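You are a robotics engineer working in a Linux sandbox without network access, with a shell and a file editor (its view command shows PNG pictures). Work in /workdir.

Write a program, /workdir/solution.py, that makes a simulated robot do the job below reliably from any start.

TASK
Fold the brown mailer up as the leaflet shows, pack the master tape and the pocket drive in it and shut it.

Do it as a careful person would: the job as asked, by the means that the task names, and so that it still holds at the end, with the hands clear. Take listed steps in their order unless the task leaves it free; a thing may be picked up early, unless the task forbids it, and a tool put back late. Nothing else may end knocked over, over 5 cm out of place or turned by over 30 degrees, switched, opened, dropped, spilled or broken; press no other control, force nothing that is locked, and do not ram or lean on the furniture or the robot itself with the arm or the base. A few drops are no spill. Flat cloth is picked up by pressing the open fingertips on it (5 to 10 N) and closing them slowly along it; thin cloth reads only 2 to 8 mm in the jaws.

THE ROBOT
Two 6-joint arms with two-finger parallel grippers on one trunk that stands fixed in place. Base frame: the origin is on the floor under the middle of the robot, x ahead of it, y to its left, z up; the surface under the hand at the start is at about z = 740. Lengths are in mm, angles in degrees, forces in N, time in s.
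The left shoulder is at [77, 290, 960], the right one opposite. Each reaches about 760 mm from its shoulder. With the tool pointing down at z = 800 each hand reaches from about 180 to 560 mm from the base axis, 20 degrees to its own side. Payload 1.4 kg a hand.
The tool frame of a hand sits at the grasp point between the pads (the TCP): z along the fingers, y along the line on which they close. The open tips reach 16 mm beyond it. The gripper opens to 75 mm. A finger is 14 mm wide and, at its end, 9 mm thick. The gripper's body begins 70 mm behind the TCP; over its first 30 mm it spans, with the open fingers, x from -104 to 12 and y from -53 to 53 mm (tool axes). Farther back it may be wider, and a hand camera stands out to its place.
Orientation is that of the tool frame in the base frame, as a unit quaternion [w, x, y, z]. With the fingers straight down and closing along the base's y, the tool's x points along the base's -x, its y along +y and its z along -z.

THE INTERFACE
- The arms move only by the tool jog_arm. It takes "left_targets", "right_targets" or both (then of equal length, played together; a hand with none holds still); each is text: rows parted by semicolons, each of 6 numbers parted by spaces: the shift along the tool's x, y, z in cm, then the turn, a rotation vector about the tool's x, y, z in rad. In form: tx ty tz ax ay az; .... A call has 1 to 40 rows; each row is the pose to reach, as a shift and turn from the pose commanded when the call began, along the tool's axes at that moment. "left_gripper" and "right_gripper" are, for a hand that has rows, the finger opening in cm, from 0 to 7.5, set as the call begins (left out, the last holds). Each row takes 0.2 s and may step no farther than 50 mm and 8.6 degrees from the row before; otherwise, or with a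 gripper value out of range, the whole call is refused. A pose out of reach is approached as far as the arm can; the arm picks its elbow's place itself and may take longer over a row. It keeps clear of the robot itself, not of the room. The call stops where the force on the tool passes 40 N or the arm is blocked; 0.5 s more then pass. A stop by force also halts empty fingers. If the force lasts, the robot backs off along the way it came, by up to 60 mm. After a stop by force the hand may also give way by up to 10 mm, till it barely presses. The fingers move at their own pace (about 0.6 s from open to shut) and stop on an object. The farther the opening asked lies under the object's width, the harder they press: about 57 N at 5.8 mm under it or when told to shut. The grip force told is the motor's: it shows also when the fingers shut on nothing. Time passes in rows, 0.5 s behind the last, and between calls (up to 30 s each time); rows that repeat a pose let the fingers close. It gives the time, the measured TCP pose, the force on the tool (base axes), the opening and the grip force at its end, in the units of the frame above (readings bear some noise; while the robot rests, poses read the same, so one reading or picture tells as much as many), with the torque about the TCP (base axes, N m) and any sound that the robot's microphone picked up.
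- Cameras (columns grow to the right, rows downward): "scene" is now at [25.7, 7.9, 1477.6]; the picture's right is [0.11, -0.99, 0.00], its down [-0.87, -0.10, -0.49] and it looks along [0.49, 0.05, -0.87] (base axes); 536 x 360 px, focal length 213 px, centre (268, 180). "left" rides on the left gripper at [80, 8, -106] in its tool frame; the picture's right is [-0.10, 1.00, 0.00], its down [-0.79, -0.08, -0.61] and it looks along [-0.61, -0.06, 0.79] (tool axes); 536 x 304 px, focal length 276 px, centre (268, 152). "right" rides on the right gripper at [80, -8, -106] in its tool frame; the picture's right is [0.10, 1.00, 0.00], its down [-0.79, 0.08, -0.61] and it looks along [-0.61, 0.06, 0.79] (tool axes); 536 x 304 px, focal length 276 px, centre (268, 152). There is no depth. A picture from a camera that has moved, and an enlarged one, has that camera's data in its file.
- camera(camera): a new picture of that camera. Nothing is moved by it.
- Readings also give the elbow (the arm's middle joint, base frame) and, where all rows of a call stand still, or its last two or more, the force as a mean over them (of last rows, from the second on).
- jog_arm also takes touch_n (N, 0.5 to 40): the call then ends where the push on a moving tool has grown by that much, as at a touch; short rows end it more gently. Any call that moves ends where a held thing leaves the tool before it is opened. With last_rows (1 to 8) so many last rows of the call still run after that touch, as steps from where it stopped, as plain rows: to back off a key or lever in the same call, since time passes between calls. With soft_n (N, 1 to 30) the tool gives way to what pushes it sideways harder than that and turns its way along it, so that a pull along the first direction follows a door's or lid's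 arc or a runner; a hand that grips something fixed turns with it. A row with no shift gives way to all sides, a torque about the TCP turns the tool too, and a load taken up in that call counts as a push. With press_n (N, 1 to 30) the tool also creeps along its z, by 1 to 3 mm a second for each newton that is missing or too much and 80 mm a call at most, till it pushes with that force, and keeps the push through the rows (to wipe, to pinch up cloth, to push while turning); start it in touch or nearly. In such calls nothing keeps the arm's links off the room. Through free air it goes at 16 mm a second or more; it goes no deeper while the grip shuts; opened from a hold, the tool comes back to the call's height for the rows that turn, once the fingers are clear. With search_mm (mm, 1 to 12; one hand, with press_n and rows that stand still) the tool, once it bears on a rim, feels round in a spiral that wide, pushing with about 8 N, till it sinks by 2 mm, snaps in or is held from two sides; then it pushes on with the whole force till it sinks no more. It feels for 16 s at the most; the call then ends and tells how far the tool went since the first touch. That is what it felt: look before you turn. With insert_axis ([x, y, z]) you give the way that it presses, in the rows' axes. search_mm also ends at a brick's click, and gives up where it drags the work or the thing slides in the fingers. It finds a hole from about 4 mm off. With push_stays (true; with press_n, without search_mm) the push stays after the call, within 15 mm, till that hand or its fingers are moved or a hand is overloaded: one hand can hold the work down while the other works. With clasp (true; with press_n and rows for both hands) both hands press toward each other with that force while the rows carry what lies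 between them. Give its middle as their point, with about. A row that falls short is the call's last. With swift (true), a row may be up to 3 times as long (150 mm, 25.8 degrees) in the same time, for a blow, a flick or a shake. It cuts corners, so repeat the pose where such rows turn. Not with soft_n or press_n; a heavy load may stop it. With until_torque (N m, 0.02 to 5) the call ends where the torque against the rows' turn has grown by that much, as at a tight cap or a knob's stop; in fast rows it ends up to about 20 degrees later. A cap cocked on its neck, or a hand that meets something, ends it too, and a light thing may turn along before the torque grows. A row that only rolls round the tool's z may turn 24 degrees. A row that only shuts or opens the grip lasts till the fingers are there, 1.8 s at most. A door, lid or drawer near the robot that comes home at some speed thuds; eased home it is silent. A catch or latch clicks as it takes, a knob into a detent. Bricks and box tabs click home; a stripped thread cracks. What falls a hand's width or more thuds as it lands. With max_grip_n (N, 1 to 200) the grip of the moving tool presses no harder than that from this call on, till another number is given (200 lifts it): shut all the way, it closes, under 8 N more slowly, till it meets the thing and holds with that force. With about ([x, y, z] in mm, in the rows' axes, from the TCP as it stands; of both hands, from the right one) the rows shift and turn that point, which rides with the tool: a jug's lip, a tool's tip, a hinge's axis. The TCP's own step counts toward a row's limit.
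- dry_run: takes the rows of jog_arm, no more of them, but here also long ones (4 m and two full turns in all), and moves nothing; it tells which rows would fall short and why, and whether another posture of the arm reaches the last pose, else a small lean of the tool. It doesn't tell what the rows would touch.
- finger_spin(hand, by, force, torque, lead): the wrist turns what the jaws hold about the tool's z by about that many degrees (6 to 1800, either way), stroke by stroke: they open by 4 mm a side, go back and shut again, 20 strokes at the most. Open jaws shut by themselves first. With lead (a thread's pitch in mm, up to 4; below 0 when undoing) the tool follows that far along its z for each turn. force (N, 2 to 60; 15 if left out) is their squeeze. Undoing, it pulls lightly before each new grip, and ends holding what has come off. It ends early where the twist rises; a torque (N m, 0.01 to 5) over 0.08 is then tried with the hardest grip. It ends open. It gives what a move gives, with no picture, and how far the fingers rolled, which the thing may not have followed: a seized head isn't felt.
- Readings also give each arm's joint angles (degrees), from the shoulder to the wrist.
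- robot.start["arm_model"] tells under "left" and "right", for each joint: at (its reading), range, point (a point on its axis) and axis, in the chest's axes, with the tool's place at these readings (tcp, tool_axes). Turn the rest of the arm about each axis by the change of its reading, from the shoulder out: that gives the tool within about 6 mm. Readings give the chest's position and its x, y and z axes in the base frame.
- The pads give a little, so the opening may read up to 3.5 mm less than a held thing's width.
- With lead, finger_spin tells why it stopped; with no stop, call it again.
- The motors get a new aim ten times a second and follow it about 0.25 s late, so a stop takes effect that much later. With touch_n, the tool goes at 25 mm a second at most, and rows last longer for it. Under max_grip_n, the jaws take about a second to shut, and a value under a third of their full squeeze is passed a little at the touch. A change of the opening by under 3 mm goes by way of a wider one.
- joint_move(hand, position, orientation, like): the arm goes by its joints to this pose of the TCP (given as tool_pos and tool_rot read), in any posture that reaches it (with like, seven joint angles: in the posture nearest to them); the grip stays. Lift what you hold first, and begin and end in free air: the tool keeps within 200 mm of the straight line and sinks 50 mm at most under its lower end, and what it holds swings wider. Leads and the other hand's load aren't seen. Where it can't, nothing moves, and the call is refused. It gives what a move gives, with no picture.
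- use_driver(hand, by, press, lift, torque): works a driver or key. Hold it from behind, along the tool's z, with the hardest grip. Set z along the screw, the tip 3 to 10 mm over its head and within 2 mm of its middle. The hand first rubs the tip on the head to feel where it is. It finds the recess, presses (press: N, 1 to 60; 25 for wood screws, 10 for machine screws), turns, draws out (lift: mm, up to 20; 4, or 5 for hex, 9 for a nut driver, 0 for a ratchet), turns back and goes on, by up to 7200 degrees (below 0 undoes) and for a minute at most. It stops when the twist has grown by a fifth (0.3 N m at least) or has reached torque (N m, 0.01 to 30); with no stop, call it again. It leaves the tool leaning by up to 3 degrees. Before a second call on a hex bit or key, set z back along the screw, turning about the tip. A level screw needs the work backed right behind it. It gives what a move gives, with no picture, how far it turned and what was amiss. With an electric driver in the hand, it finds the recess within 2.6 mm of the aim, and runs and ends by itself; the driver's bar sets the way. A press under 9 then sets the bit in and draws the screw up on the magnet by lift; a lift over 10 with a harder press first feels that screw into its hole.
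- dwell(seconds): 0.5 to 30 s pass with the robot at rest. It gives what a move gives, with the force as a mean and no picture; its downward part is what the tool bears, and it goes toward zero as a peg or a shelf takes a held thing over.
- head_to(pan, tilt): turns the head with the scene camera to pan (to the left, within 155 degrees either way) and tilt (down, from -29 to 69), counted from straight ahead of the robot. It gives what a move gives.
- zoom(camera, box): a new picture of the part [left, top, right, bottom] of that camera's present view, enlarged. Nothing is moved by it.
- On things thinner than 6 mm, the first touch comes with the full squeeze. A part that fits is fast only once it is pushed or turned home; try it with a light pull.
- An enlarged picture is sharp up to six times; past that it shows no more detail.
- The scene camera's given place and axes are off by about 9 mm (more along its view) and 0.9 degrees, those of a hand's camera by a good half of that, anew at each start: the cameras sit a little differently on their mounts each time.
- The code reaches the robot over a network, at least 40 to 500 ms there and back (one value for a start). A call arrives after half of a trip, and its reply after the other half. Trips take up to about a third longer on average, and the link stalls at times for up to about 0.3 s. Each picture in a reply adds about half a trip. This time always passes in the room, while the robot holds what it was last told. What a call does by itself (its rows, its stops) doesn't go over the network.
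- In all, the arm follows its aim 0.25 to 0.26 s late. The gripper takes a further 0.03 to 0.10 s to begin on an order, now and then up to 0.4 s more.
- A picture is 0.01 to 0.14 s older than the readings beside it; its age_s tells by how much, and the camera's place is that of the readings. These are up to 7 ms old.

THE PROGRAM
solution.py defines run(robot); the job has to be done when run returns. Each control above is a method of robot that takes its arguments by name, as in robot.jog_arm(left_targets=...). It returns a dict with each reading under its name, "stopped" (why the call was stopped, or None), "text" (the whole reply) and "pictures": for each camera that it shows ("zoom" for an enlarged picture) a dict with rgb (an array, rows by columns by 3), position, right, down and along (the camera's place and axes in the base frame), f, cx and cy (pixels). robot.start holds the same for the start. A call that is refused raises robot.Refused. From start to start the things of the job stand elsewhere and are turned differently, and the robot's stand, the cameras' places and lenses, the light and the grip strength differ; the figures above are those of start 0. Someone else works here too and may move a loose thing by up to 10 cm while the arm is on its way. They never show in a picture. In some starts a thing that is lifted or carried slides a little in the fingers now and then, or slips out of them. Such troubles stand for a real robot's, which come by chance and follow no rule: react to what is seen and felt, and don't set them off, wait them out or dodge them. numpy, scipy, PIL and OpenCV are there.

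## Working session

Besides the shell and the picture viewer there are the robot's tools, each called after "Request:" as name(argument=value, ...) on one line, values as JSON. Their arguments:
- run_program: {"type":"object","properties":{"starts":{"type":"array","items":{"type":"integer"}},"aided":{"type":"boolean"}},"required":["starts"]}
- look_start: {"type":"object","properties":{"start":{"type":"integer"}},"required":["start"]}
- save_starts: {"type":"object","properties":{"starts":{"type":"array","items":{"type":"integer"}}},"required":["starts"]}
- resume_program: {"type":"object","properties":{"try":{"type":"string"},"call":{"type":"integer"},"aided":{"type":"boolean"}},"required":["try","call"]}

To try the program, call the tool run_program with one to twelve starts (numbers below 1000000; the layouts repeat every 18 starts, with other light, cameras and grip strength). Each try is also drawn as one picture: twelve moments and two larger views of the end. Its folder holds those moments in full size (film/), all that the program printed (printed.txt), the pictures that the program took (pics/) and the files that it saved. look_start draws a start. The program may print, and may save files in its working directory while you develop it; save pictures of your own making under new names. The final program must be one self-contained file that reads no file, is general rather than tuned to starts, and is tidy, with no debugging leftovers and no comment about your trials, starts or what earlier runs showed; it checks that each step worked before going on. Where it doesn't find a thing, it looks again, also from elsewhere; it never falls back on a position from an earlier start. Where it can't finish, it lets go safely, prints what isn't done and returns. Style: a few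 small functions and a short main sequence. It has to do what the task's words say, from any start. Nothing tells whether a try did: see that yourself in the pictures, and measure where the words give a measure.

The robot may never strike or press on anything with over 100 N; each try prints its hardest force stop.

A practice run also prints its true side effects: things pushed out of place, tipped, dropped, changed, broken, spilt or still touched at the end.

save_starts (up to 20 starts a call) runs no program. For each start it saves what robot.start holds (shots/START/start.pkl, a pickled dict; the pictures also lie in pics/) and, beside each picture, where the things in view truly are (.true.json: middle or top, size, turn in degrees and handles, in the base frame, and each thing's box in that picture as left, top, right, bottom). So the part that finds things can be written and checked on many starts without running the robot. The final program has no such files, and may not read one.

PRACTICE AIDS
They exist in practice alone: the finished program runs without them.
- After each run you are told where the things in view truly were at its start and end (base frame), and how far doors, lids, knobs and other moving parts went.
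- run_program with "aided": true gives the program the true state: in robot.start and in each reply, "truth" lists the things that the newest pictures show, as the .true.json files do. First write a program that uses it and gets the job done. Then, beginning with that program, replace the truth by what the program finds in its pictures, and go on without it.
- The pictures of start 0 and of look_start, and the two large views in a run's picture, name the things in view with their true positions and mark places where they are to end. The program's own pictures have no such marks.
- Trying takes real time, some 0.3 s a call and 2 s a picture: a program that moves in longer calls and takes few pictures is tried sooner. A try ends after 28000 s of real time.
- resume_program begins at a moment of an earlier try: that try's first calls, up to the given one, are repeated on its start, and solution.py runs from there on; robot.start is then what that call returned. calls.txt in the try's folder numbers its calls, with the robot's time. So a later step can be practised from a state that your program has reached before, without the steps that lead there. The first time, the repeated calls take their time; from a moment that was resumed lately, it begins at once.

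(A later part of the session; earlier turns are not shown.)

```bash
cd /workdir; cat loc/sim.py | head -220
```

```text
"""My own rough MuJoCo stand-in for the robot and the mailer (design aid only)."""
import numpy as np, mujoco, cv2, os, sys
from scipy.spatial import ConvexHull
_d=os.path.dirname(os.path.abspath(__file__))
exec(open(_d+'/../dev/kin.py').read()); exec(open(_d+'/../dev/model.py').read())
def S(v,k=1e-3): return ' '.join('%.6g'%(x*k) for x in np.ravel(v))
def mir(P,sx=1,sy=1): return [(x*sx,y*sy) for x,y in P]
def rect(x0,x1,y0,y1): return [(x0,y0),(x1,y0),(x1,y1),(x0,y1)]
EAR=[(80,55),(123,55),(127,59),(127,94),(102,109),(80,110.4)]
WING=[(72,115),(79,116),(90,120.5),(99,126.5),(107,134),(116,145),(124,157),(124,187.5),(72,205.5)]
TUCK=[(67.5,212.3),(67.5,251),(65.5,259),(60,265),(52,267)]
PAN={'floor':(None,(0,0),None,0,[rect(-74,74,-51.5,51.5)]+[mir(r,s) for s in(1,-1) for r in(rect(74,83.3,11,51.5),rect(74,83.3,-51.5,-11),rect(78.8,83.3,-11,11))]),
 'front wall':('floor',(0,-51.5),(-1,0,0),160,[rect(-80,80,-102,-51.5),[(-80,-102),(-6,-102),(-11,-112.3),(-80,-112.3)],[(80,-102),(6,-102),(11,-112.3),(80,-112.3)]]),
 'back wall':('floor',(0,51.5),(1,0,0),160,[rect(-80,80,51.5,112.3)]),
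 'lid':('back wall',(0,112.3),(1,0,0),144,[rect(-72,72,112.3,212.3)]),
 'tuck flap':('lid',(0,212.3),(1,0,0),135,[TUCK+mir(TUCK,-1)])}
for n,s in(('right',1),('left',-1)):
    ax=(0,-s,0)
    PAN[n+' front ear']=('front wall',(80*s,0),ax,55,[mir(EAR,s,-1)])
    PAN[n+' back ear']=('back wall',(80*s,0),ax,55,[mir(EAR,s)])
    PAN[n+' lid wing']=('lid',(72*s,0),ax,90,[mir(WING,s)])
    PAN[n+' outer wall']=('floor',(83.3*s,0),ax,103,[mir([(83.3,-51.5),(89,-53),(144.3,-53),(144.3,53),(89,53),(83.3,51.5)],s)])
    PAN[n+' wall top']=(n+' outer wall',(144.3*s,0),ax,98,[mir(rect(144.3,151.1,-49,49),s)])
    PAN[n+' inner wall']=(n+' wall top',(151.1*s,0),ax,98,[mir([(151.1,-49),(209.5,-45.5),(209.5,45.5),(151.1,49)],s)])
def boxv(x0,x1,y0,y1,z0,z1): return np.array([(x,y,z) for x in(x0,x1) for y in(y0,y1) for z in(z0,z1)],float)
def cylv(a,b,r,n=10):
    a=np.array(a,float);b=np.array(b,float);d=(b-a)/np.linalg.norm(b-a);u=np.cross(d,[.3,.5,.8]);u/=np.linalg.norm(u);v=np.cross(d,u)
    return np.array([e+r*(np.cos(t)*u+np.sin(t)*v) for e in(a,b) for t in np.arange(n)*2*np.pi/n])
def finger(s,tt=8.):
    lay=lambda z,x0,x1,t,y0=0,c=0:[(x0,s*y0,z),(x1,s*y0,z),(x0+c,s*t,z),(x1-c*.3,s*t,z)]
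    return [np.array(lay(16,-7,7,tt)+lay(-4,-24,7,9.5,0,4)),np.array(lay(-4,-24,6.5,9.5,.3,4)+lay(-42,-66,8,18,2,6)+lay(-62,-70,9,22,3,6)),np.array(lay(-42,-66,-40,18,2)+lay(-54,-100,-40,18,3)+lay(-70,-100,9,22,3))]
def handv(side):
    return [np.r_[boxv(-104,12,-22,22,-100,-70),boxv(-80,-8,-53,53,-100,-74)],cylv((-44,0,-100),(-44,0,-195),30),boxv(70,100,8*side-13,8*side+13,-130,-102),boxv(0,75,8*side-5,8*side+5,-125,-115)]
from guard import gdist,DIRS
class Refused(Exception): pass
class Sim:
    Refused=Refused
    def __init__(s,box=(340,0,-90),seed=0,err=0.,mu_t=.5,mu_c=.4,mu_f=1.,items=((330,-300,0),(440,-300,0)),tt=8.,tab=1.5,kscale=1.):
        s.rng=rng=np.random.default_rng(seed); s.kin={h:Kin(MODEL[h]) for h in('left','right')}; s.meshes={}; s.tabF=tab
        def G(name,V,cls,rgb,extra=''):
            s.meshes[name]=np.array(V,float); return f'<geom name="{name}" type="mesh" mesh="{name}" class="{cls}" rgba="{S(rgb,1)} 1" {extra}/>'
        def panel(n):
            par,piv,ax,L,polys=PAN[n]
            g=''.join(G(f'{n}#{i}',[(x,y,z) for x,y in P for z in(-1.5,1.5)],'card',(.85,.65,.4)) for i,P in enumerate(polys))
            j='<freejoint name="floor"/>' if par is None else f'<joint name="{n}" pos="{S([*piv,0])}" axis="{S(ax,1)}" range="-3.0 3.05" armature="2e-5" damping="{.006*L/160}" frictionloss="{.028*L/160}" solimpfriction=".9999 .9999 .001" solreffriction=".004 1" stiffness="1"/>'
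            pos=f'pos="{S([box[0],box[1],741.55])}" euler="0 0 {np.radians(box[2])}"' if par is None else ''
            return f'<body name="{n}" {pos}>{j}{g}'+''.join(panel(c) for c in PAN if PAN[c][0]==n)+'</body>'
        arms='';act='';eq=''
        for h,k in s.kin.items():
            side=1 if h=='left' else -1; T=lambda V:np.array(V)@k.R0.T+k.tcp; x=''
            for i,(m,c) in enumerate(zip((.3,1.4,1.,.47,.4,.5),(k.pt[1],(k.pt[1]+k.pt[2])/2,(k.pt[2]+k.pt[3])/2,k.pt[3],k.pt[5],T([-44,0,-90])))):
                x+=f'<body name="{h}{i}" gravcomp="1"><inertial pos="{S(c)}" mass="{m}" diaginertia="{S([m*.002]*3,1)}"/><joint name="{h}{i}" pos="{S(k.pt[i])}" axis="{S(k.ax[i],1)}" ref="{k.at[i]}" range="{S(k.rng[i]+[-.03,.03],1)}" armature="{.032 if i<3 else .002}" frictionloss="{.6 if i<3 else .08}" damping="{5 if i<3 else 1}" solimpfriction=".999 .999 .001"/>'
                act+=f'<position name="{h}{i}" joint="{h}{i}" kp="{KP[i]}"/>'
                if i==2: x+=G(f'{h} forearm',cylv(k.pt[2],k.pt[3],32),h,(.9,.9,.9))
                if i==3: x+=G(f'{h} j4',cylv(k.pt[3]-k.ax[3]*55,k.pt[3]+k.ax[3]*55,28),h,(.3,.3,.3))+G(f'{h} j5',cylv(k.pt[4],k.pt[4]-k.ax[4]*55*np.sign(k.ax[4]@(k.pt[5]-k.pt[4])),30),h,(.3,.3,.3))
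            x+=''.join(G(f'{h} '+nm,T(V),h,(.35,.35,.4)) for nm,V in zip(('body','motor','camera','stalk'),handv(side)))
            for f in(1,-1):
                x+=f'<body name="{h} f{f}" gravcomp="1"><inertial pos="{S(k.tcp)}" mass=".05" diaginertia="1e-4 1e-4 1e-4"/><joint name="{h} f{f}" type="slide" axis="{S(k.R0[:,1]*f,1)}" range="0 .0375" armature="1" damping="100" solreflimit=".004 1" solimplimit=".99 .999 .001"/>'+''.join(G(f'{h} finger{f}#{i}',T(V),h,(.3,.4,.6) if h=='left' else (.6,.35,.35),f'priority="1" friction="{mu_f} .003 .0001"') for i,V in enumerate(finger(f,tt)))+'</body>'
            act+=f'<position name="{h} g" joint="{h} f1" kp="40000" forcerange="-114 114"/>'; eq+=f'<joint joint1="{h} f1" joint2="{h} f-1" solref=".004 1" solimp=".99 .999 .001"/>'
            arms+=x+'</body>'*6
        its=''.join(f'<body name="{n}" pos="{S([p[0],p[1],740.1+d[2]/2])}" euler="0 0 {np.radians(p[2])}"><freejoint name="{n}"/>'+G(n,boxv(*np.ravel([(-a/2,a/2) for a in d])),'item',c,f'mass="{m}"')+'</body>' for (n,d,c,m),p in zip((('master tape',(80,58,17),(.9,.3,.3),.05),('pocket drive',(88,46,16),(.2,.3,.9),.07)),items))
        card=panel('floor')
        xml=f'''<mujoco><compiler angle="radian"/><option timestep=".002" integrator="implicitfast" cone="elliptic" impratio="10" noslip_iterations="0"><flag multiccd="enable"/></option>
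<default><geom solref=".004 1" solimp=".99 .999 .0005"/><default class="card"><geom density="170" friction="{mu_c}" contype="1" conaffinity="15"/></default><default class="item"><geom friction=".4" contype="1" conaffinity="15"/></default>
<default class="left"><geom contype="2" conaffinity="13" friction=".6"/></default><default class="right"><geom contype="4" conaffinity="11" friction=".6"/></default></default>
<asset>{"".join(f'<mesh name="{n}" vertex="{S(V)}"/>' for n,V in s.meshes.items())}</asset>
<worldbody><geom name="table" type="plane" size="2 2 .1" pos="0 0 .74" friction="{mu_t}" contype="8" conaffinity="7"/>{card}{its}{arms}</worldbody><equality>{eq}</equality><actuator>{act}</actuator></mujoco>'''
        s.m=m=mujoco.MjModel.from_xml_string(xml); s.d=d=mujoco.MjData(m)
        s.H=[n for n in PAN if n!='floor']; s.hj=np.array([m.joint(n).id for n in s.H]); s.hq=m.jnt_qposadr[s.hj]; s.hv=m.jnt_dofadr[s.hj]
        s.L=np.array([PAN[n][3] for n in s.H])/160.*kscale; s.mx=np.zeros(len(s.H)); s.rest=np.zeros(len(s.H)); s.latched={'left':False,'right':False}
        s.aq={h:np.array([m.joint(f'{h}{i}').qposadr[0] for i in range(6)]) for h in s.kin}; s.ac={h:np.array([m.actuator(f'{h}{i}').id for i in range(6)]) for h in s.kin}
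        s.off={h:np.radians(rng.normal(size=6)*[.3,.3,.3,1.5,1.5,1.5])*err for h in s.kin}
        s.aim={};s.cmd={};s.grip={h:75. for h in s.kin};s.g=dict(s.grip);s.gmax={h:57. for h in s.kin}
        for h,k in s.kin.items():
            s.cmd[h]=(np.array([300,200 if h=='left' else -200,960.]),np.diag([-1,1,-1.])); q,_=k.ik(*s.cmd[h],np.radians([30,10,90,75,90,30])); s.aim[h]=q
            d.qpos[s.aq[h]]=q+s.off[h]; d.ctrl[s.ac[h]]=q+s.off[h]
            for f in(1,-1): d.joint(f'{h} f{f}').qpos=.0375
        s.faces={}; s.film=[]; s.filmdt=None; s.nextfilm=0; s.sound=[]; s.hits={}; s.views=None; s.maxF=0
        s.wait(.1); s.start=s.read(); s.start['arm_model']=MODEL
    def creases(s):
        a=s.d.qpos[s.hq]; s.mx=np.maximum(s.mx,np.abs(a))
        s.cr=getattr(s,'cr',0*a); s.cr+=(.05*s.mx-s.cr)*.002*(np.abs(a)>s.mx-.14)*(s.mx>.5)
        w=np.radians(np.minimum(np.maximum(np.degrees(s.mx),16),16.8+.32*np.degrees(s.mx)))-s.cr
        Mp=np.interp(np.degrees(s.mx),[0,30,90,140],[.25,.25,.21,.235])-.056; k=np.minimum(1.5,Mp/np.maximum(np.minimum(s.mx,w),1e-3)); w=w+.028/k
        s.rest=np.clip(s.rest,a-w,a+w)
        s.m.jnt_stiffness[s.hj]=k*s.L; s.m.qpos_spring[s.hq]=s.rest
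    def tabs(s):
        d=s.d; fl=d.body('floor'); R=fl.xmat.reshape(3,3); d.qfrc_applied[:]=0
        for n,sg in(('left',-1),('right',1)):
            b=d.body(n+' inner wall'); P=b.xpos+b.xmat.reshape(3,3)@[.2115*sg,0,0]; p=R.T@(P-fl.xpos)*1000; x=p[0]*sg; F=0
            Fz=0
            if p[2]<2 and 74.8<x<85 and not s.latched[n]: s.latched[n]=True; s.sound.append('click')
            if s.latched[n]:
                for k in(' outer wall',' wall top',' inner wall'): i=s.H.index(n+k); s.m.jnt_stiffness[s.hj[i]]=4; s.m.qpos_spring[s.hq[i]]=np.pi/2
    def wait(s,t):
        m,d=s.m,s.d
        for _ in range(int(round(t/.008))):
            for h in s.kin:
                d.ctrl[s.ac[h]]+=(s.aim[h]+s.off[h]-d.ctrl[s.ac[h]])*.008/.13
                s.g[h]+=np.clip(s.grip[h]-s.g[h],-1,1); a=m.actuator(h+' g'); d.ctrl[a.id]=(s.g[h] if s.g[h]>.1 else -6)/2000; a.forcerange=[-2*s.gmax[h],2*s.gmax[h]]
            s.creases(); s.tabs(); mujoco.mj_step(m,d,4)
            if s.filmdt and d.time>=s.nextfilm: s.nextfilm=d.time+s.filmdt; s.snap()
        s.note_hits()
    def contacts(s,minF=.15,skip=True):
        out={}; f=np.zeros(6)
        for i in range(s.d.ncon):
            c=s.d.contact[i]; a,b=sorted(s.m.geom(g).name for g in c.geom); mujoco.mj_contactForce(s.m,s.d,i,f)
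            if skip and 'table' in(a,b) and not any(w in a+b for w in('finger','camera','body')): continue
            sh=lambda n:n if 'finger' in n else n.split('#')[0]
            out[sh(a),sh(b)]=out.get((sh(a),sh(b)),0)+f[0]
        return {k:round(v,1) for k,v in out.items() if v>minF}
    def note_hits(s):
        for (a,b),v in s.contacts(.3).items():
            if any(w in a+'|'+b for w in('camera','stalk','body','motor',' j4',' j5','forearm')) or ('finger' in a and 'finger' in b): s.hits[a,b]=max(s.hits.get((a,b),0),v)
    def watch(s):
        W={}
        for name,V in s.meshes.items():
            b=s.d.body(int(s.m.geom(name).bodyid[0])); k=name.split('#')[0]
            k=''.join(w[0] for w in k.split()) if k in PAN and k!='floor' else name.replace('left ','L.').replace('right ','R.') if name[:5] in('left ','right') and k not in PAN else k
            W.setdefault(k,[]).append(V@b.xmat.reshape(3,3).T+b.xpos*1000)
        W['plate']=[boxv(22,178,-400,400,847,853)]
        for h,side in(('left','L'),('right','R')): W[side+'.j4']=[np.concatenate(W[side+'.j4']).mean(0)+(np.concatenate(W[side+'.j4'])-np.concatenate(W[side+'.j4']).mean(0))*1.15]
        P={k:np.float32(np.concatenate(v))@DIRS.T for k,v in W.items()}; hs=[k for k in P if k[1:2]=='.']; cs=[k for k in P if k not in hs]
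        D=(np.array([P[k].min(0) for k in hs])[:,None]-np.array([P[k].max(0) for k in cs])[None]).max(2); near=s.__dict__.setdefault('near',{})
        for i,h in enumerate(hs):
            fin='finger' in h; key=h[:2]+('f' if fin else h[2:])
            for j,c in enumerate(cs):
                if D[i,j]<(25 if c=='plate' else 3 if fin else 14) and not(fin and c=='floor'): near[key,c]=min(near.get((key,c),99),D[i,j])
            z=np.concatenate(W[h])[:,2].min()-740
            if not fin and z<14: near[key,'table']=min(near.get((key,'table'),99),z)
    def opening(s,h): return float(s.d.joint(h+' f1').qpos[0]+s.d.joint(h+' f-1').qpos[0])*1000
    def true_tool(s,h): return s.kin[h].fk(s.d.qpos[s.aq[h]])
    def box(s): b=s.d.body('floor'); return b.xpos*1000,b.xmat.reshape(3,3).copy()
    def angles(s): return dict(zip(s.H,np.degrees(s.d.qpos[s.hq])))
    def truth(s):
        T=[]
        for n,b in(('brown mailer','floor'),('master tape',)*2,('pocket drive',)*2):
            b=s.d.body(b);R=b.xmat.reshape(3,3); T.append(dict(name=n,centre=(b.xpos*1000).round(1).tolist(),yaw=round(float(np.degrees(np.arctan2(R[1,0],R[0,0]))),1),tilt=round(float(np.degrees(np.arccos(min(1,R[2,2])))))))
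        return T+[dict(name='brown mailer '+n,now=round(float(a),1)) for n,a in s.angles().items()]
    def F(s,h):
        k=s.kin[h]; q=s.d.qpos[s.aq[h]]; w=np.array([1,1,1,6,6,6.])
        return -np.linalg.lstsq(jac(k,q,np.zeros(3)).T*w[:,None],KP*(s.d.ctrl[s.ac[h]]-q)*w,rcond=None)[0]
    def read(s,stopped=None):
        r=dict(time_s=s.d.time,stopped=stopped,text='sound: '+' '.join(s.sound) if s.sound else '',truth=s.truth(),pictures={}); s.sound=[]
        for h,k in s.kin.items():
            q=s.d.qpos[s.aq[h]]-s.off[h]; p,R=k.fk(q)
            r.update({h+'_tool_pos':p.tolist(),h+'_tool_rot':R2q(R),h+'_contact_force':s.F(h).round(1).tolist(),h+'_opening':round(s.opening(h),1),h+'_grasp_force':abs(float(s.d.actuator(h+' g').force[0]))/2,h+'_joint angles':np.degrees(np.insert(q,2,0)).tolist()})
        return r
    def jog_arm(s,**a):
        s.wait(.12); rows={}
        for h in s.kin:
            if h+'_targets' in a:
                v=np.array([[float(x) for x in r.split()] for r in a[h+'_targets'].split(';')]); p0,R0=s.cmd[h]
                rows[h]=[(p0+R0@r[:3]*10,R0@rv(r[3:])) for r in v]; assert len(v)<=40
                for (p,R),(p2,R2) in zip([s.cmd[h]]+rows[h],rows[h]):
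                    if np.linalg.norm(p2-p)>50.01 or np.linalg.norm(log(R.T@R2))>.1502: raise Refused('step')
                if h+'_gripper' in a: s.grip[h]=a[h+'_gripper']*10
                if 'max_grip_n' in a: s.gmax[h]=min(57,a['max_grip_n'])
        for i in range(max(map(len,rows.values()))):
            p0=dict(s.cmd)
            for t in(.5,1):
                for h,v in rows.items():
                    (pa,Ra),(pb,Rb)=p0[h],v[i]; s.cmd[h]=(pa+(pb-pa)*t,Ra@rv(log(Ra.T@Rb)*t)); s.aim[h],_=s.kin[h].ik(*s.cmd[h],s.aim[h])
                s.wait(.1)
                if t==1:
                    s.watch()
                    g=gdist(s.kin,s.aim['left'],s.aim['right']); s.guard=min(getattr(s,'guard',(99,'')),g)
                for h in rows:
                    f=np.linalg.norm(s.F(h)); s.maxF=max(s.maxF,f)
                    if f>45:
                        for g in rows: s.aim[g]=s.d.qpos[s.aq[g]]-s.off[g]; s.cmd[g]=s.kin[g].fk(s.aim[g])
                        s.wait(.5); return s.read('force')
        s.wait(1.1 if '0 0 0 0 0 0' in map(str,a.values()) else .5); return s.read()
    def dwell(s,seconds):
        s.wait(min(seconds,1))
        for _ in range(int(max(0,seconds-1)/.008)): s.creases()
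        return s.read()
    def joint_move(s,hand,position,orientation,like=None):
        from scipy.spatial.transform import Rotation
        h=hand; w,x,y,z=orientation; s.cmd[h]=(np.array(position,float),Rotation.from_quat([x,y,z,w]).as_matrix()); q0=s.aim[h]; q,_=s.kin[h].ik(*s.cmd[h],q0)
        for t in np.linspace(0,1,10): s.aim[h]=q0+(q-q0)*t; s.wait(.1)
        s.wait(.4); return s.read()
    def camera(s,camera): r=s.read(); r['pictures'][camera]=None; return r
    def zoom(s,camera,box): r=s.read(); r['pictures']['zoom']=None; return r
    def save(s):
        import copy
        return copy.deepcopy((s.d.qpos,s.d.qvel,s.d.ctrl,s.d.time,s.mx,s.rest,s.aim,s.cmd,s.grip,s.g,s.gmax,s.latched,s.cr))
    def restore(s,st):
        import copy
        qp,qv,ct,s.d.time,s.mx,s.rest,s.aim,s.cmd,s.grip,s.g,s.gmax,s.latched,*cr=copy.deepcopy(st); s.cr=cr[0] if cr else 0*s.mx; s.d.qpos[:]=qp;s.d.qvel[:]=qv;s.d.ctrl[:]=ct; s.wait(.02); s.start=s.read(); s.start['arm_model']=MODEL
    def preset(s,**mx):
        """name=(max angle reached[, present angle]); names by initials"""
        for i,n in enumerate(s.H):
            v=mx.get(''.join(w[0] for w in n.split()))
            if v is None: continue
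            v=np.ravel(v); s.mx[i]=np.radians(v[0]); s.cr[i]=.05*s.mx[i]; u=max(0,.73*v[0]-16.8); s.rest[i]=np.radians(max(0,u-.16*(v[0]-u))); s.d.qpos[s.hq[i]]=np.radians(v[1] if len(v)>1 else u)
        s.wait(.2); s.start=s.read(); s.start['arm_model']=MODEL
    def render(s,az,el,at=(0,0,50),span=380,W=400,Hh=300):
        """az 0: seen from the box's front"""
        o,B=s.box(); yaw=np.arctan2(B[1,0],B[0,0]); B=rot((0,0,1),yaw); a,e=np.radians([az,el])
        f=B@[-np.sin(a)*np.cos(e),np.cos(a)*np.cos(e),-np.sin(e)]; r=B@[np.cos(a),np.sin(a),0]; dn=np.cross(f,r); c=o+B@at; k=W/span
        im=np.full((Hh,W,3),(200,215,205),np.uint8); zb=np.full((Hh,W),1e9,'f'); ids=np.zeros((Hh,W),np.int32); n=0; light=np.array([-.3,.45,.85])
        for name,V in s.meshes.items():
            if name not in s.faces:
                h=ConvexHull(V); F={}
                for sx,eq in zip(h.simplices,h.equations): F.setdefault(tuple(eq.round(2)),set()).update(sx)
                s.faces[name]=[(np.array(e[:3]),np.array(list(ix))) for e,ix in F.items()]
            g=s.m.geom(name); b=s.d.body(int(g.bodyid[0])); R=b.xmat.reshape(3,3); P=V@R.T+b.xpos*1000-c; U=np.c_[P@r*k+W/2,P@dn*k+Hh/2]; D=P@f
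            for fi,(nr,ix) in enumerate(s.faces[name]):
                nw=R@nr; n+=1
                if nw@f>-.02: continue
                u=U[ix]; x0,y0=np.maximum(np.floor(u.min(0)).astype(int),0); x1,y1=np.minimum(np.ceil(u.max(0)).astype(int)+1,[W,Hh])
                if x1<=x0 or y1<=y0: continue
                mk=np.zeros((y1-y0,x1-x0),np.uint8); cv2.fillConvexPoly(mk,cv2.convexHull(((u-[x0,y0])*16).astype(np.int32)),1,8,4)
                yy,xx=np.mgrid[y0:y1,x0:x1]; z=np.clip(D[ix[0]]-((xx-u[0,0])*(nw@r)+(yy-u[0,1])*(nw@dn))/k/(nw@f),D[ix].min(),D[ix].max())
                w=(mk>0)&(z<zb[y0:y1,x0:x1]); zb[y0:y1,x0:x1][w]=z[w]; ids[y0:y1,x0:x1][w]=b.id
                col=g.rgba[2::-1]*(.62+.38*(nw@light))*255
                if name.split('#')[0] in PAN and nr[2]<-.5: col=col*[.8,.8,.9]
                im[y0:y1,x0:x1][w]=np.clip(col,0,255)
        ed=np.zeros((Hh,W),bool); ed[1:]|=ids[1:]!=ids[:-1]; ed[:,1:]|=ids[:,1:]!=ids[:,:-1]; im[ed]=im[ed]//2
```

```bash
cd /workdir; ls runs | tail -8; d=$(ls -d runs/047*48* | tail -1); echo $d; grep -v TEXT $d/log.txt | tail -75 | cut -c1-230
```

```text
046_start66
046_start84
047_start102
047_start12
047_start30
047_start48
047_start66
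047_start84
runs/047_start48
shut      #314 t=576 box [394  14 743] -92/2 low=90 lwt=70 liw=108 fw=89 bw=88? L [-77.6  -3.1  41. ] F [ 1.2 -0.2 -1.6] op 9.2
light     #317 t=579 box [393  13 743] -91/2 low=90 lwt=69 liw=106 L [-76.4  -0.9  50.4] F [ 0.9  1.3 -5.1] op 10.1
stroke    #318 t=580 box [393  13 741] -91/0 low=90 lwt=69 liw=107 L [-72.9  -4.   42.4] F [  1.3   3.3 -18.9] op 10.5
stroke    #319 t=581 box [393  13 741] -91/0 low=90 lwt=69 liw=107 L [-73.4  -5.   36.5] F [  0.6   1.3 -18.6] op 11.4
stroke    #320 t=582 box [393  13 741] -91/0 low=90 lwt=70 liw=109 L [-72.1 -10.4  27.2] F [ -0.7  -0.9 -17.6] op 10.4
away      #329 t=594 box [391  11 741] -90/0 
look      #330 fit 0.88 box [388.6  12.5 740.9] -89.7 err [-2.4  1.5] 0.3 tilt 0 fw=87(89?) bw=88(87?) rfe=97(89) rbe=83(89?) row=89(90) rwt=90(80) riw=89(99) lfe=97(89) lbe=86(89) llw=14(-4) low=89(90) lwt=90(80) liw=90(99)
MARK sideleft 330
carried   #336 t=606 box [390  21 743] -90/1  L [-26.7 -51.1  38.8] F [-0.1 -0.2  0.6] op 2.3
look      #342 fit 0.88 box [386.9  22.6 740.9] -90.2 err [-3.1  1.6] -0.2 tilt 0 fw=87(89?) bw=87(87?) rfe=97(89) rbe=82(89?) row=89(90) rwt=90(80) riw=89(99?) lfe=98(89) lbe=86(89) llw=13(-4) low=89(90) lwt=90(80) liw=89(99)
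item master tape [340.0, -408.0, 748.0] -73.0 0 False
item master tape [340.0, -408.0, 748.0] -73.0 0 False
gripped   #348 t=622 box [390  21 741] -90/0  R [429.1 -48.8   8.3] F [-0.2  0.  -1.1] op 56.7
lowered   #352 t=633 box [390  21 741] -90/0 l=1 fw=89 R [-2.3  2.3 18.9] F [ 0.3  0.7 -1.4] op 56.7
packed    #355 t=636 box [388  21 741] -90/0 l=-1 fw=88 R [  0.2 -25.7 116.5] F [-0.  -0.   1.1] op 63.7
look      #357 fit 0.86 box [385.8  22.5 740.9] -89.4 err [-2.2  1.5] 0.6 tilt 0 fw=85(88?) bw=83(82?) rfe=97(89?) rbe=83(89?) row=88(90) rwt=91(80) riw=89(99) lfe=97(89) lbe=87(90) llw=13(-4) low=89(90) lwt=90(81) liw=89(98)
item master tape [391.0, 24.0, 751.0] 90.0 0 False
[-3.   3.   2.5]
item pocket drive [472.0, -406.0, 748.0] 8.0 0 False
item pocket drive [472.0, -406.0, 748.0] 8.0 0 False
gripped   #365 t=646 box [388  21 741] -90/0  R [426.7  80.5   9.8] F [ 0.2 -0.1 -1. ] op 45.1
lowered   #369 t=654 box [388  21 741] -90/0 l=-1 fw=88 R [-0.8  2.5 34.4] F [ 0.1  0.4 -0.9] op 45.1
packed    #372 t=658 box [388  21 741] -90/0 l=-1 fw=88 R [ -0.6 -24.9 118.1] F [ 0.1 -0.2  0.7] op 51.8
look      #374 fit 0.94 box [385.8  22.5 740.9] -89.8 err [-2.2  1.5] 0.2 tilt 0 fw=85(88?) bw=82(82?) rfe=98(89?) rbe=83(89?) row=88(90) rwt=90(80) riw=89(99) lfe=98(89) lbe=87(90) llw=6(-4) low=89(90) lwt=91(81) liw=89(98)
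item pocket drive [390.0, 18.0, 768.0] 91.0 0 False
[ 3.  2. 20.]
MARK packed 376
clamp     #381 t=670 box [391  19 741] -88/0 bw=86 l=5 tf=-1 llw=-1 L [-59.3  53.4 114. ] F [  0.3   0.8 -14.1] op 2.4
look      #382 fit 0.92 box [388.1  21.1 740.9] -87.7 err [-2.9  2.1] 0.3 tilt 0 fw=85(88) bw=88(86) rfe=97(89?) rbe=83(89?) row=88(90?) rwt=91(80) riw=89(99?) lfe=98(89) lbe=87(89) llw=5(-1) low=89(90) lwt=91(81) liw=89(98)
tuck 20   #384 t=678 box [390  22 742] -92/0 bw=86 l=8 tf=20 R [ 14.5  67.9 192.8] F [ 0.7 -5.4 -0.5] op 53.4 L [-60.1  55.4 113.9] F [  0.8   6.9 -14.1] op 2.2 LIMIT {'trail left': np.float64(14.6)}
tuck 68   #385 t=680 box [390  22 741] -92/0 bw=86 l=8 tf=61 R [ 14.1  49.7 172. ] F [ 1.3 -3.3 -3.7] op 53.8 L [-59.7  54.6 114.2] F [  0.6   2.9 -14.3] op 2.2 LIMIT {'trail left': np.float64(13.9)}
tuck 117  #386 t=682 box [391  22 741] -91/0 bw=86 l=7 tf=118 R [ 20.2  38.4 130.2] F [-1.1  2.1 -5. ] op 54.1 L [-57.1  53.6 114.2] F [ -0.4  -1.8 -13.7] op 2.3
rest      #388 t=690 box [392  21 742] -90/0 bw=86 l=6 tf=69 R [ 63.7  70.1 224.1] F [0.2 0.2 0.9] op 53.9 L [-57.2  53.7 114.4] F [ -0.1  -1.6 -13.7] op 2.3
away      #393 t=699 box [391  20 741] -90/0 
look      #394 fit 0.94 box [388.8  21.7 740.9] -89.6 err [-2.2  1.7] 0.4 tilt 0 fw=85(88?) bw=87(87?) tf=64(69) rfe=98(89?) rbe=83(89?) row=89(90) rwt=91(80) riw=89(99?) lfe=98(89) lbe=87(89) low=89(90) lwt=91(81) liw=89(98)
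MARK tuck 394
held      #399 t=708 box [391  20 743] -90/1 bw=87 l=1 tf=69? llw=0 rlw=0? L [-22.  -59.   47.9] F [ -0.3   1.  -15.1] op 2.3
look      #400 fit 0.95 box [388.8  21.9 740.9] -89.7 err [-2.2  1.9] 0.3 tilt 1 fw=84(88) bw=87(87) tf=65(69?) rfe=98(89?) rbe=83(89?) row=89(90) rwt=91(80) riw=88(99) lfe=98(89) lbe=87(89) low=89(90) lwt=91(81) liw=89(98)
wing 20   #402 t=716 box [391  20 744] -90/3 bw=91 l=1? tf=69? llw=0? rlw=31 R [103.3  54.1  95.8] F [ 0.2 -2.7  0.2] op 51.7 L [-21.8 -60.3  47.8] F [ -0.1   1.2 -15.4] op 2.3
wing 77   #403 t=717 box [391  20 746] -90/5 bw=91? l=-0 tf=69? llw=0? rlw=81 R [78.1 36.6 98.8] F [-1.5 -0.5  0.6] op 51.8 L [-21.8 -60.6  47.8] F [ -0.1   1.2 -15.4] op 2.3
wing 135  #404 t=719 box [391  20 741] -90/0 bw=82 l=-4 tf=68 llw=0? rlw=140 R [ 43.6  70.1 110.6] F [-1.7  0.8 -0.5] op 52.2 L [-21.9 -60.3  47.7] F [ -0.2   1.1 -15.4] op 2.3
STOPPED stopped in row 1 (right hand): the held thing left the tool; the commanded pose is now the measured one
pinch     #406 t=722 box [391  16 744] -90/2 bw=84 l=4 tf=55 llw=0? rlw=167 R [ 46.1  58.1 108.4] F [-0.9  0.4 -0.6] op 9.4 L [-17.1 -56.2  56.9] F [  0.9   1.7 -18.2] op 2.3
rest      #408 t=730 box [392  18 743] -90/1 bw=84 l=3? tf=55? llw=0? rlw=97 R [147.1  46.2 117.9] F [-0.4  0.5 -0. ] op 51.6 L [-18.7 -55.8  54.4] F [  0.7   1.5 -17.3] op 2.3
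away      #415 t=744 box [414  -9 741] -92/0 
look      #416 fit 0.72 box [410.7  -6.7 740.9] -93.3 err [-3.3  2.3] -1.3 tilt 0 fw=80(82?) bw=86(84?) l=4(-0?) tf=66(55?) rfe=97(90) rbe=83(89) rlw=96(96) row=89(90) rwt=91(80) riw=89(99) lfe=98(90) lbe=87(89?) low=88(90) lwt=92
MARK wingright 416
held      #421 t=753 box [414  -8 742] -92/0 bw=84 l=-0? tf=55? llw=0? rlw=96 R [ 23.9 -55.9  48.6] F [ -0.4  -0.6 -15.9] op 2.0
look      #422 fit 0.75 box [410.7  -7.3 740.9] -92.1 err [-3.3  0.7] -0.1 tilt 0 fw=82(84) bw=84(84) l=8(-0) tf=66(55?) rfe=97(89?) rbe=83(89) rlw=96(96) row=89(90) rwt=91(80) riw=89(99) lfe=96(89) lbe=87(89?) low=88(90) lwt=92(8
wing 18   #424 t=762 box [414  -8 743] -92/1 bw=91 l=-0? tf=55? llw=34 rlw=96 L [-104.8   55.    94.7] F [ 0.4 -2.  -0.1] op 52.4 R [ 22.4 -56.7  48.3] F [ -0.4  -0.6 -15.9] op 2.0
wing 76   #425 t=764 box [413  -8 744] -92/3 bw=91? l=-0 tf=55? llw=83 rlw=96 L [-77.8  39.6 100. ] F [ 1.1 -0.7  0.7] op 52.2 R [ 22.3 -56.4  48.4] F [ -0.3  -0.7 -15.9] op 2.0
wing 135  #426 t=765 box [415  -9 742] -93/0 bw=82 l=-4 tf=55 llw=139 rlw=96? L [-44.1  71.8 109.4] F [ 1.8  0.7 -0.1] op 52.3 R [ 22.3 -55.1  48.5] F [ -0.2  -0.8 -15.7] op 2.0
pinch     #428 t=768 box [415  -9 742] -93/0 bw=82? l=2 tf=52 llw=168 rlw=96? L [-44.9  59.9 108.4] F [0.8 0.7 0.1] op 9.5 R [ 22.3 -55.1  48.5] F [ -0.   -0.9 -15.8] op 2.0
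rest      #430 t=777 box [415  -9 742] -93/0 bw=84 l=2? tf=52? llw=98 rlw=96 L [-146.2   52.7  120.4] F [-0.2 -0.4  0.4] op 52.0 R [ 22.3 -54.9  48.6] F [ -0.1  -0.8 -15.8] op 2.0
away      #435 t=785 box [415  -9 741] -93/0 
look      #436 fit 0.84 box [412.   -7.4 740.9] -92.5 err [-3.   1.6] 0.5 tilt 0 fw=83(85?) bw=86(84?) l=7(2?) tf=65(52?) rfe=98(89) rbe=83(89?) rlw=95(96) row=89(90) rwt=91(81) riw=88(98) lfe=97(89) lbe=87(89?) llw=101(98) low=88
MARK wingleft 436
push 82   #438 t=792 box [415  -9 741] -93/0 bw=84 l=5 tf=105 R [ 21.3  54.3 149.5] F [ 0.1 -0.  -2.7] op 54.4
push 108  #439 t=793 box [415  -9 741] -93/0 bw=84 l=6 tf=116 R [ 20.9  49.4 136. ] F [-0.6  0.5 -4. ] op 54.6
straddle  #440 t=794 box [419  -9 741] -93/0 bw=84 l=8 tf=116 R [ 20.   46.1 139.7] F [-1.1  1.3 -4.9] op 37.5
free      #441 t=795 box [419  -9 741] -93/0 bw=84 l=8 tf=116 llw=98 rlw=96 R [ 18.9  45.7 139.6] F [-0.   0.1 -6.8] op 37.5
lid 24    #442 t=797 box [419  -9 741] -93/0 fw=85 bw=91 l=18 tf=116 llw=98 rlw=96 R [ 19.4  15.9 131.6] F [ 0.5  0.3 -6.5] op 36.4
lid 48    #443 t=799 box [419  -9 741] -93/0 fw=85 bw=91 l=42 tf=116 llw=98 rlw=96 R [ 19.5 -10.  110.5] F [-0.   0.8 -3.8] op 36.4
lid 58    #444 t=800 box [419  -9 741] -92/0 fw=85 bw=91 l=54 tf=116 llw=98 rlw=96 R [ 19.3 -18.6  98. ] F [ 0.5  0.5 -2.9] op 36.4
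STOPPED stopped in row 4 (right hand): the held thing left the tool; the commanded pose is now the measured one
lid 70    #446 t=803 box [423  -7 741] -93/0 fw=85 bw=91 l=67 tf=108 llw=98 rlw=96 R [ 19.4 -25.6  82.8] F [-0.9  1.7 -3.3] op 36.1
let go    #447 t=805 box [423  -8 741] -93/0 fw=82 bw=91 l=70 tf=99 llw=98 rlw=96 R [ 24.  -32.5  88.3] F [-0.1 -1.3 -1.3] op 48.1
home      #448 t=806 box [420  -9 741] -93/0 fw=82 bw=91 l=91 tf=88 llw=98 rlw=96 R [ 33.3 -48.5  66.8] F [-1.7 -0.5 -6.9] op 47.8
shut      #450 t=819 box [420  -9 741] -93/0 fw=82 bw=91 l=91 tf=88 llw=98 rlw=96 R [ 23.8 -41.1 142.5] F [0.5 0.7 2.4] op 48.2
away      #454 t=824 box [420  -9 741] -93/0 
look      #455 fit 0.91 box [417.1  -7.4 740.9] -92.7 err [-2.9  1.6] 0.3 tilt 0 fw=82(82?) bw=92(91?) l=84(91?) tf=116(88?) rfe=98(90) rbe=83(90) rlw=96(96) row=89(90) rwt=90(81) riw=88(98) lfe=100(89) lbe=87(89?) llw=102(98?) lo
look      #457 fit 0.87 box [417.   -7.5 740.9] -92.7 err [-3.   1.5] 0.3 tilt 0 fw=82(82?) bw=92(91?) l=82(91?) tf=117(88?) rfe=97(90) rbe=83(90) rlw=96(96) row=89(90) rwt=90(81) riw=88(98) lfe=100(89) lbe=87(89?) llw=102(98?) lo
end       #457 t=836 box [420  -9 741] -93/0 fw=82? bw=91? l=91? tf=88? llw=98? rlw=96
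look      #460 fit 0.88 box [417.   -7.5 740.9] -92.7 err [-3.   1.5] 0.3 tilt 0 fw=82(82?) bw=92(91?) l=81(91?) tf=117(88?) rfe=98(90) rbe=83(90) rlw=96(96) row=89(90) rwt=89(81) riw=89(98) lfe=101(89) lbe=87(89?) llw=102(98?) lo
end       #460 t=848 box [420  -9 741] -93/0 fw=82? bw=91? l=91? tf=88? llw=98? rlw=96
```

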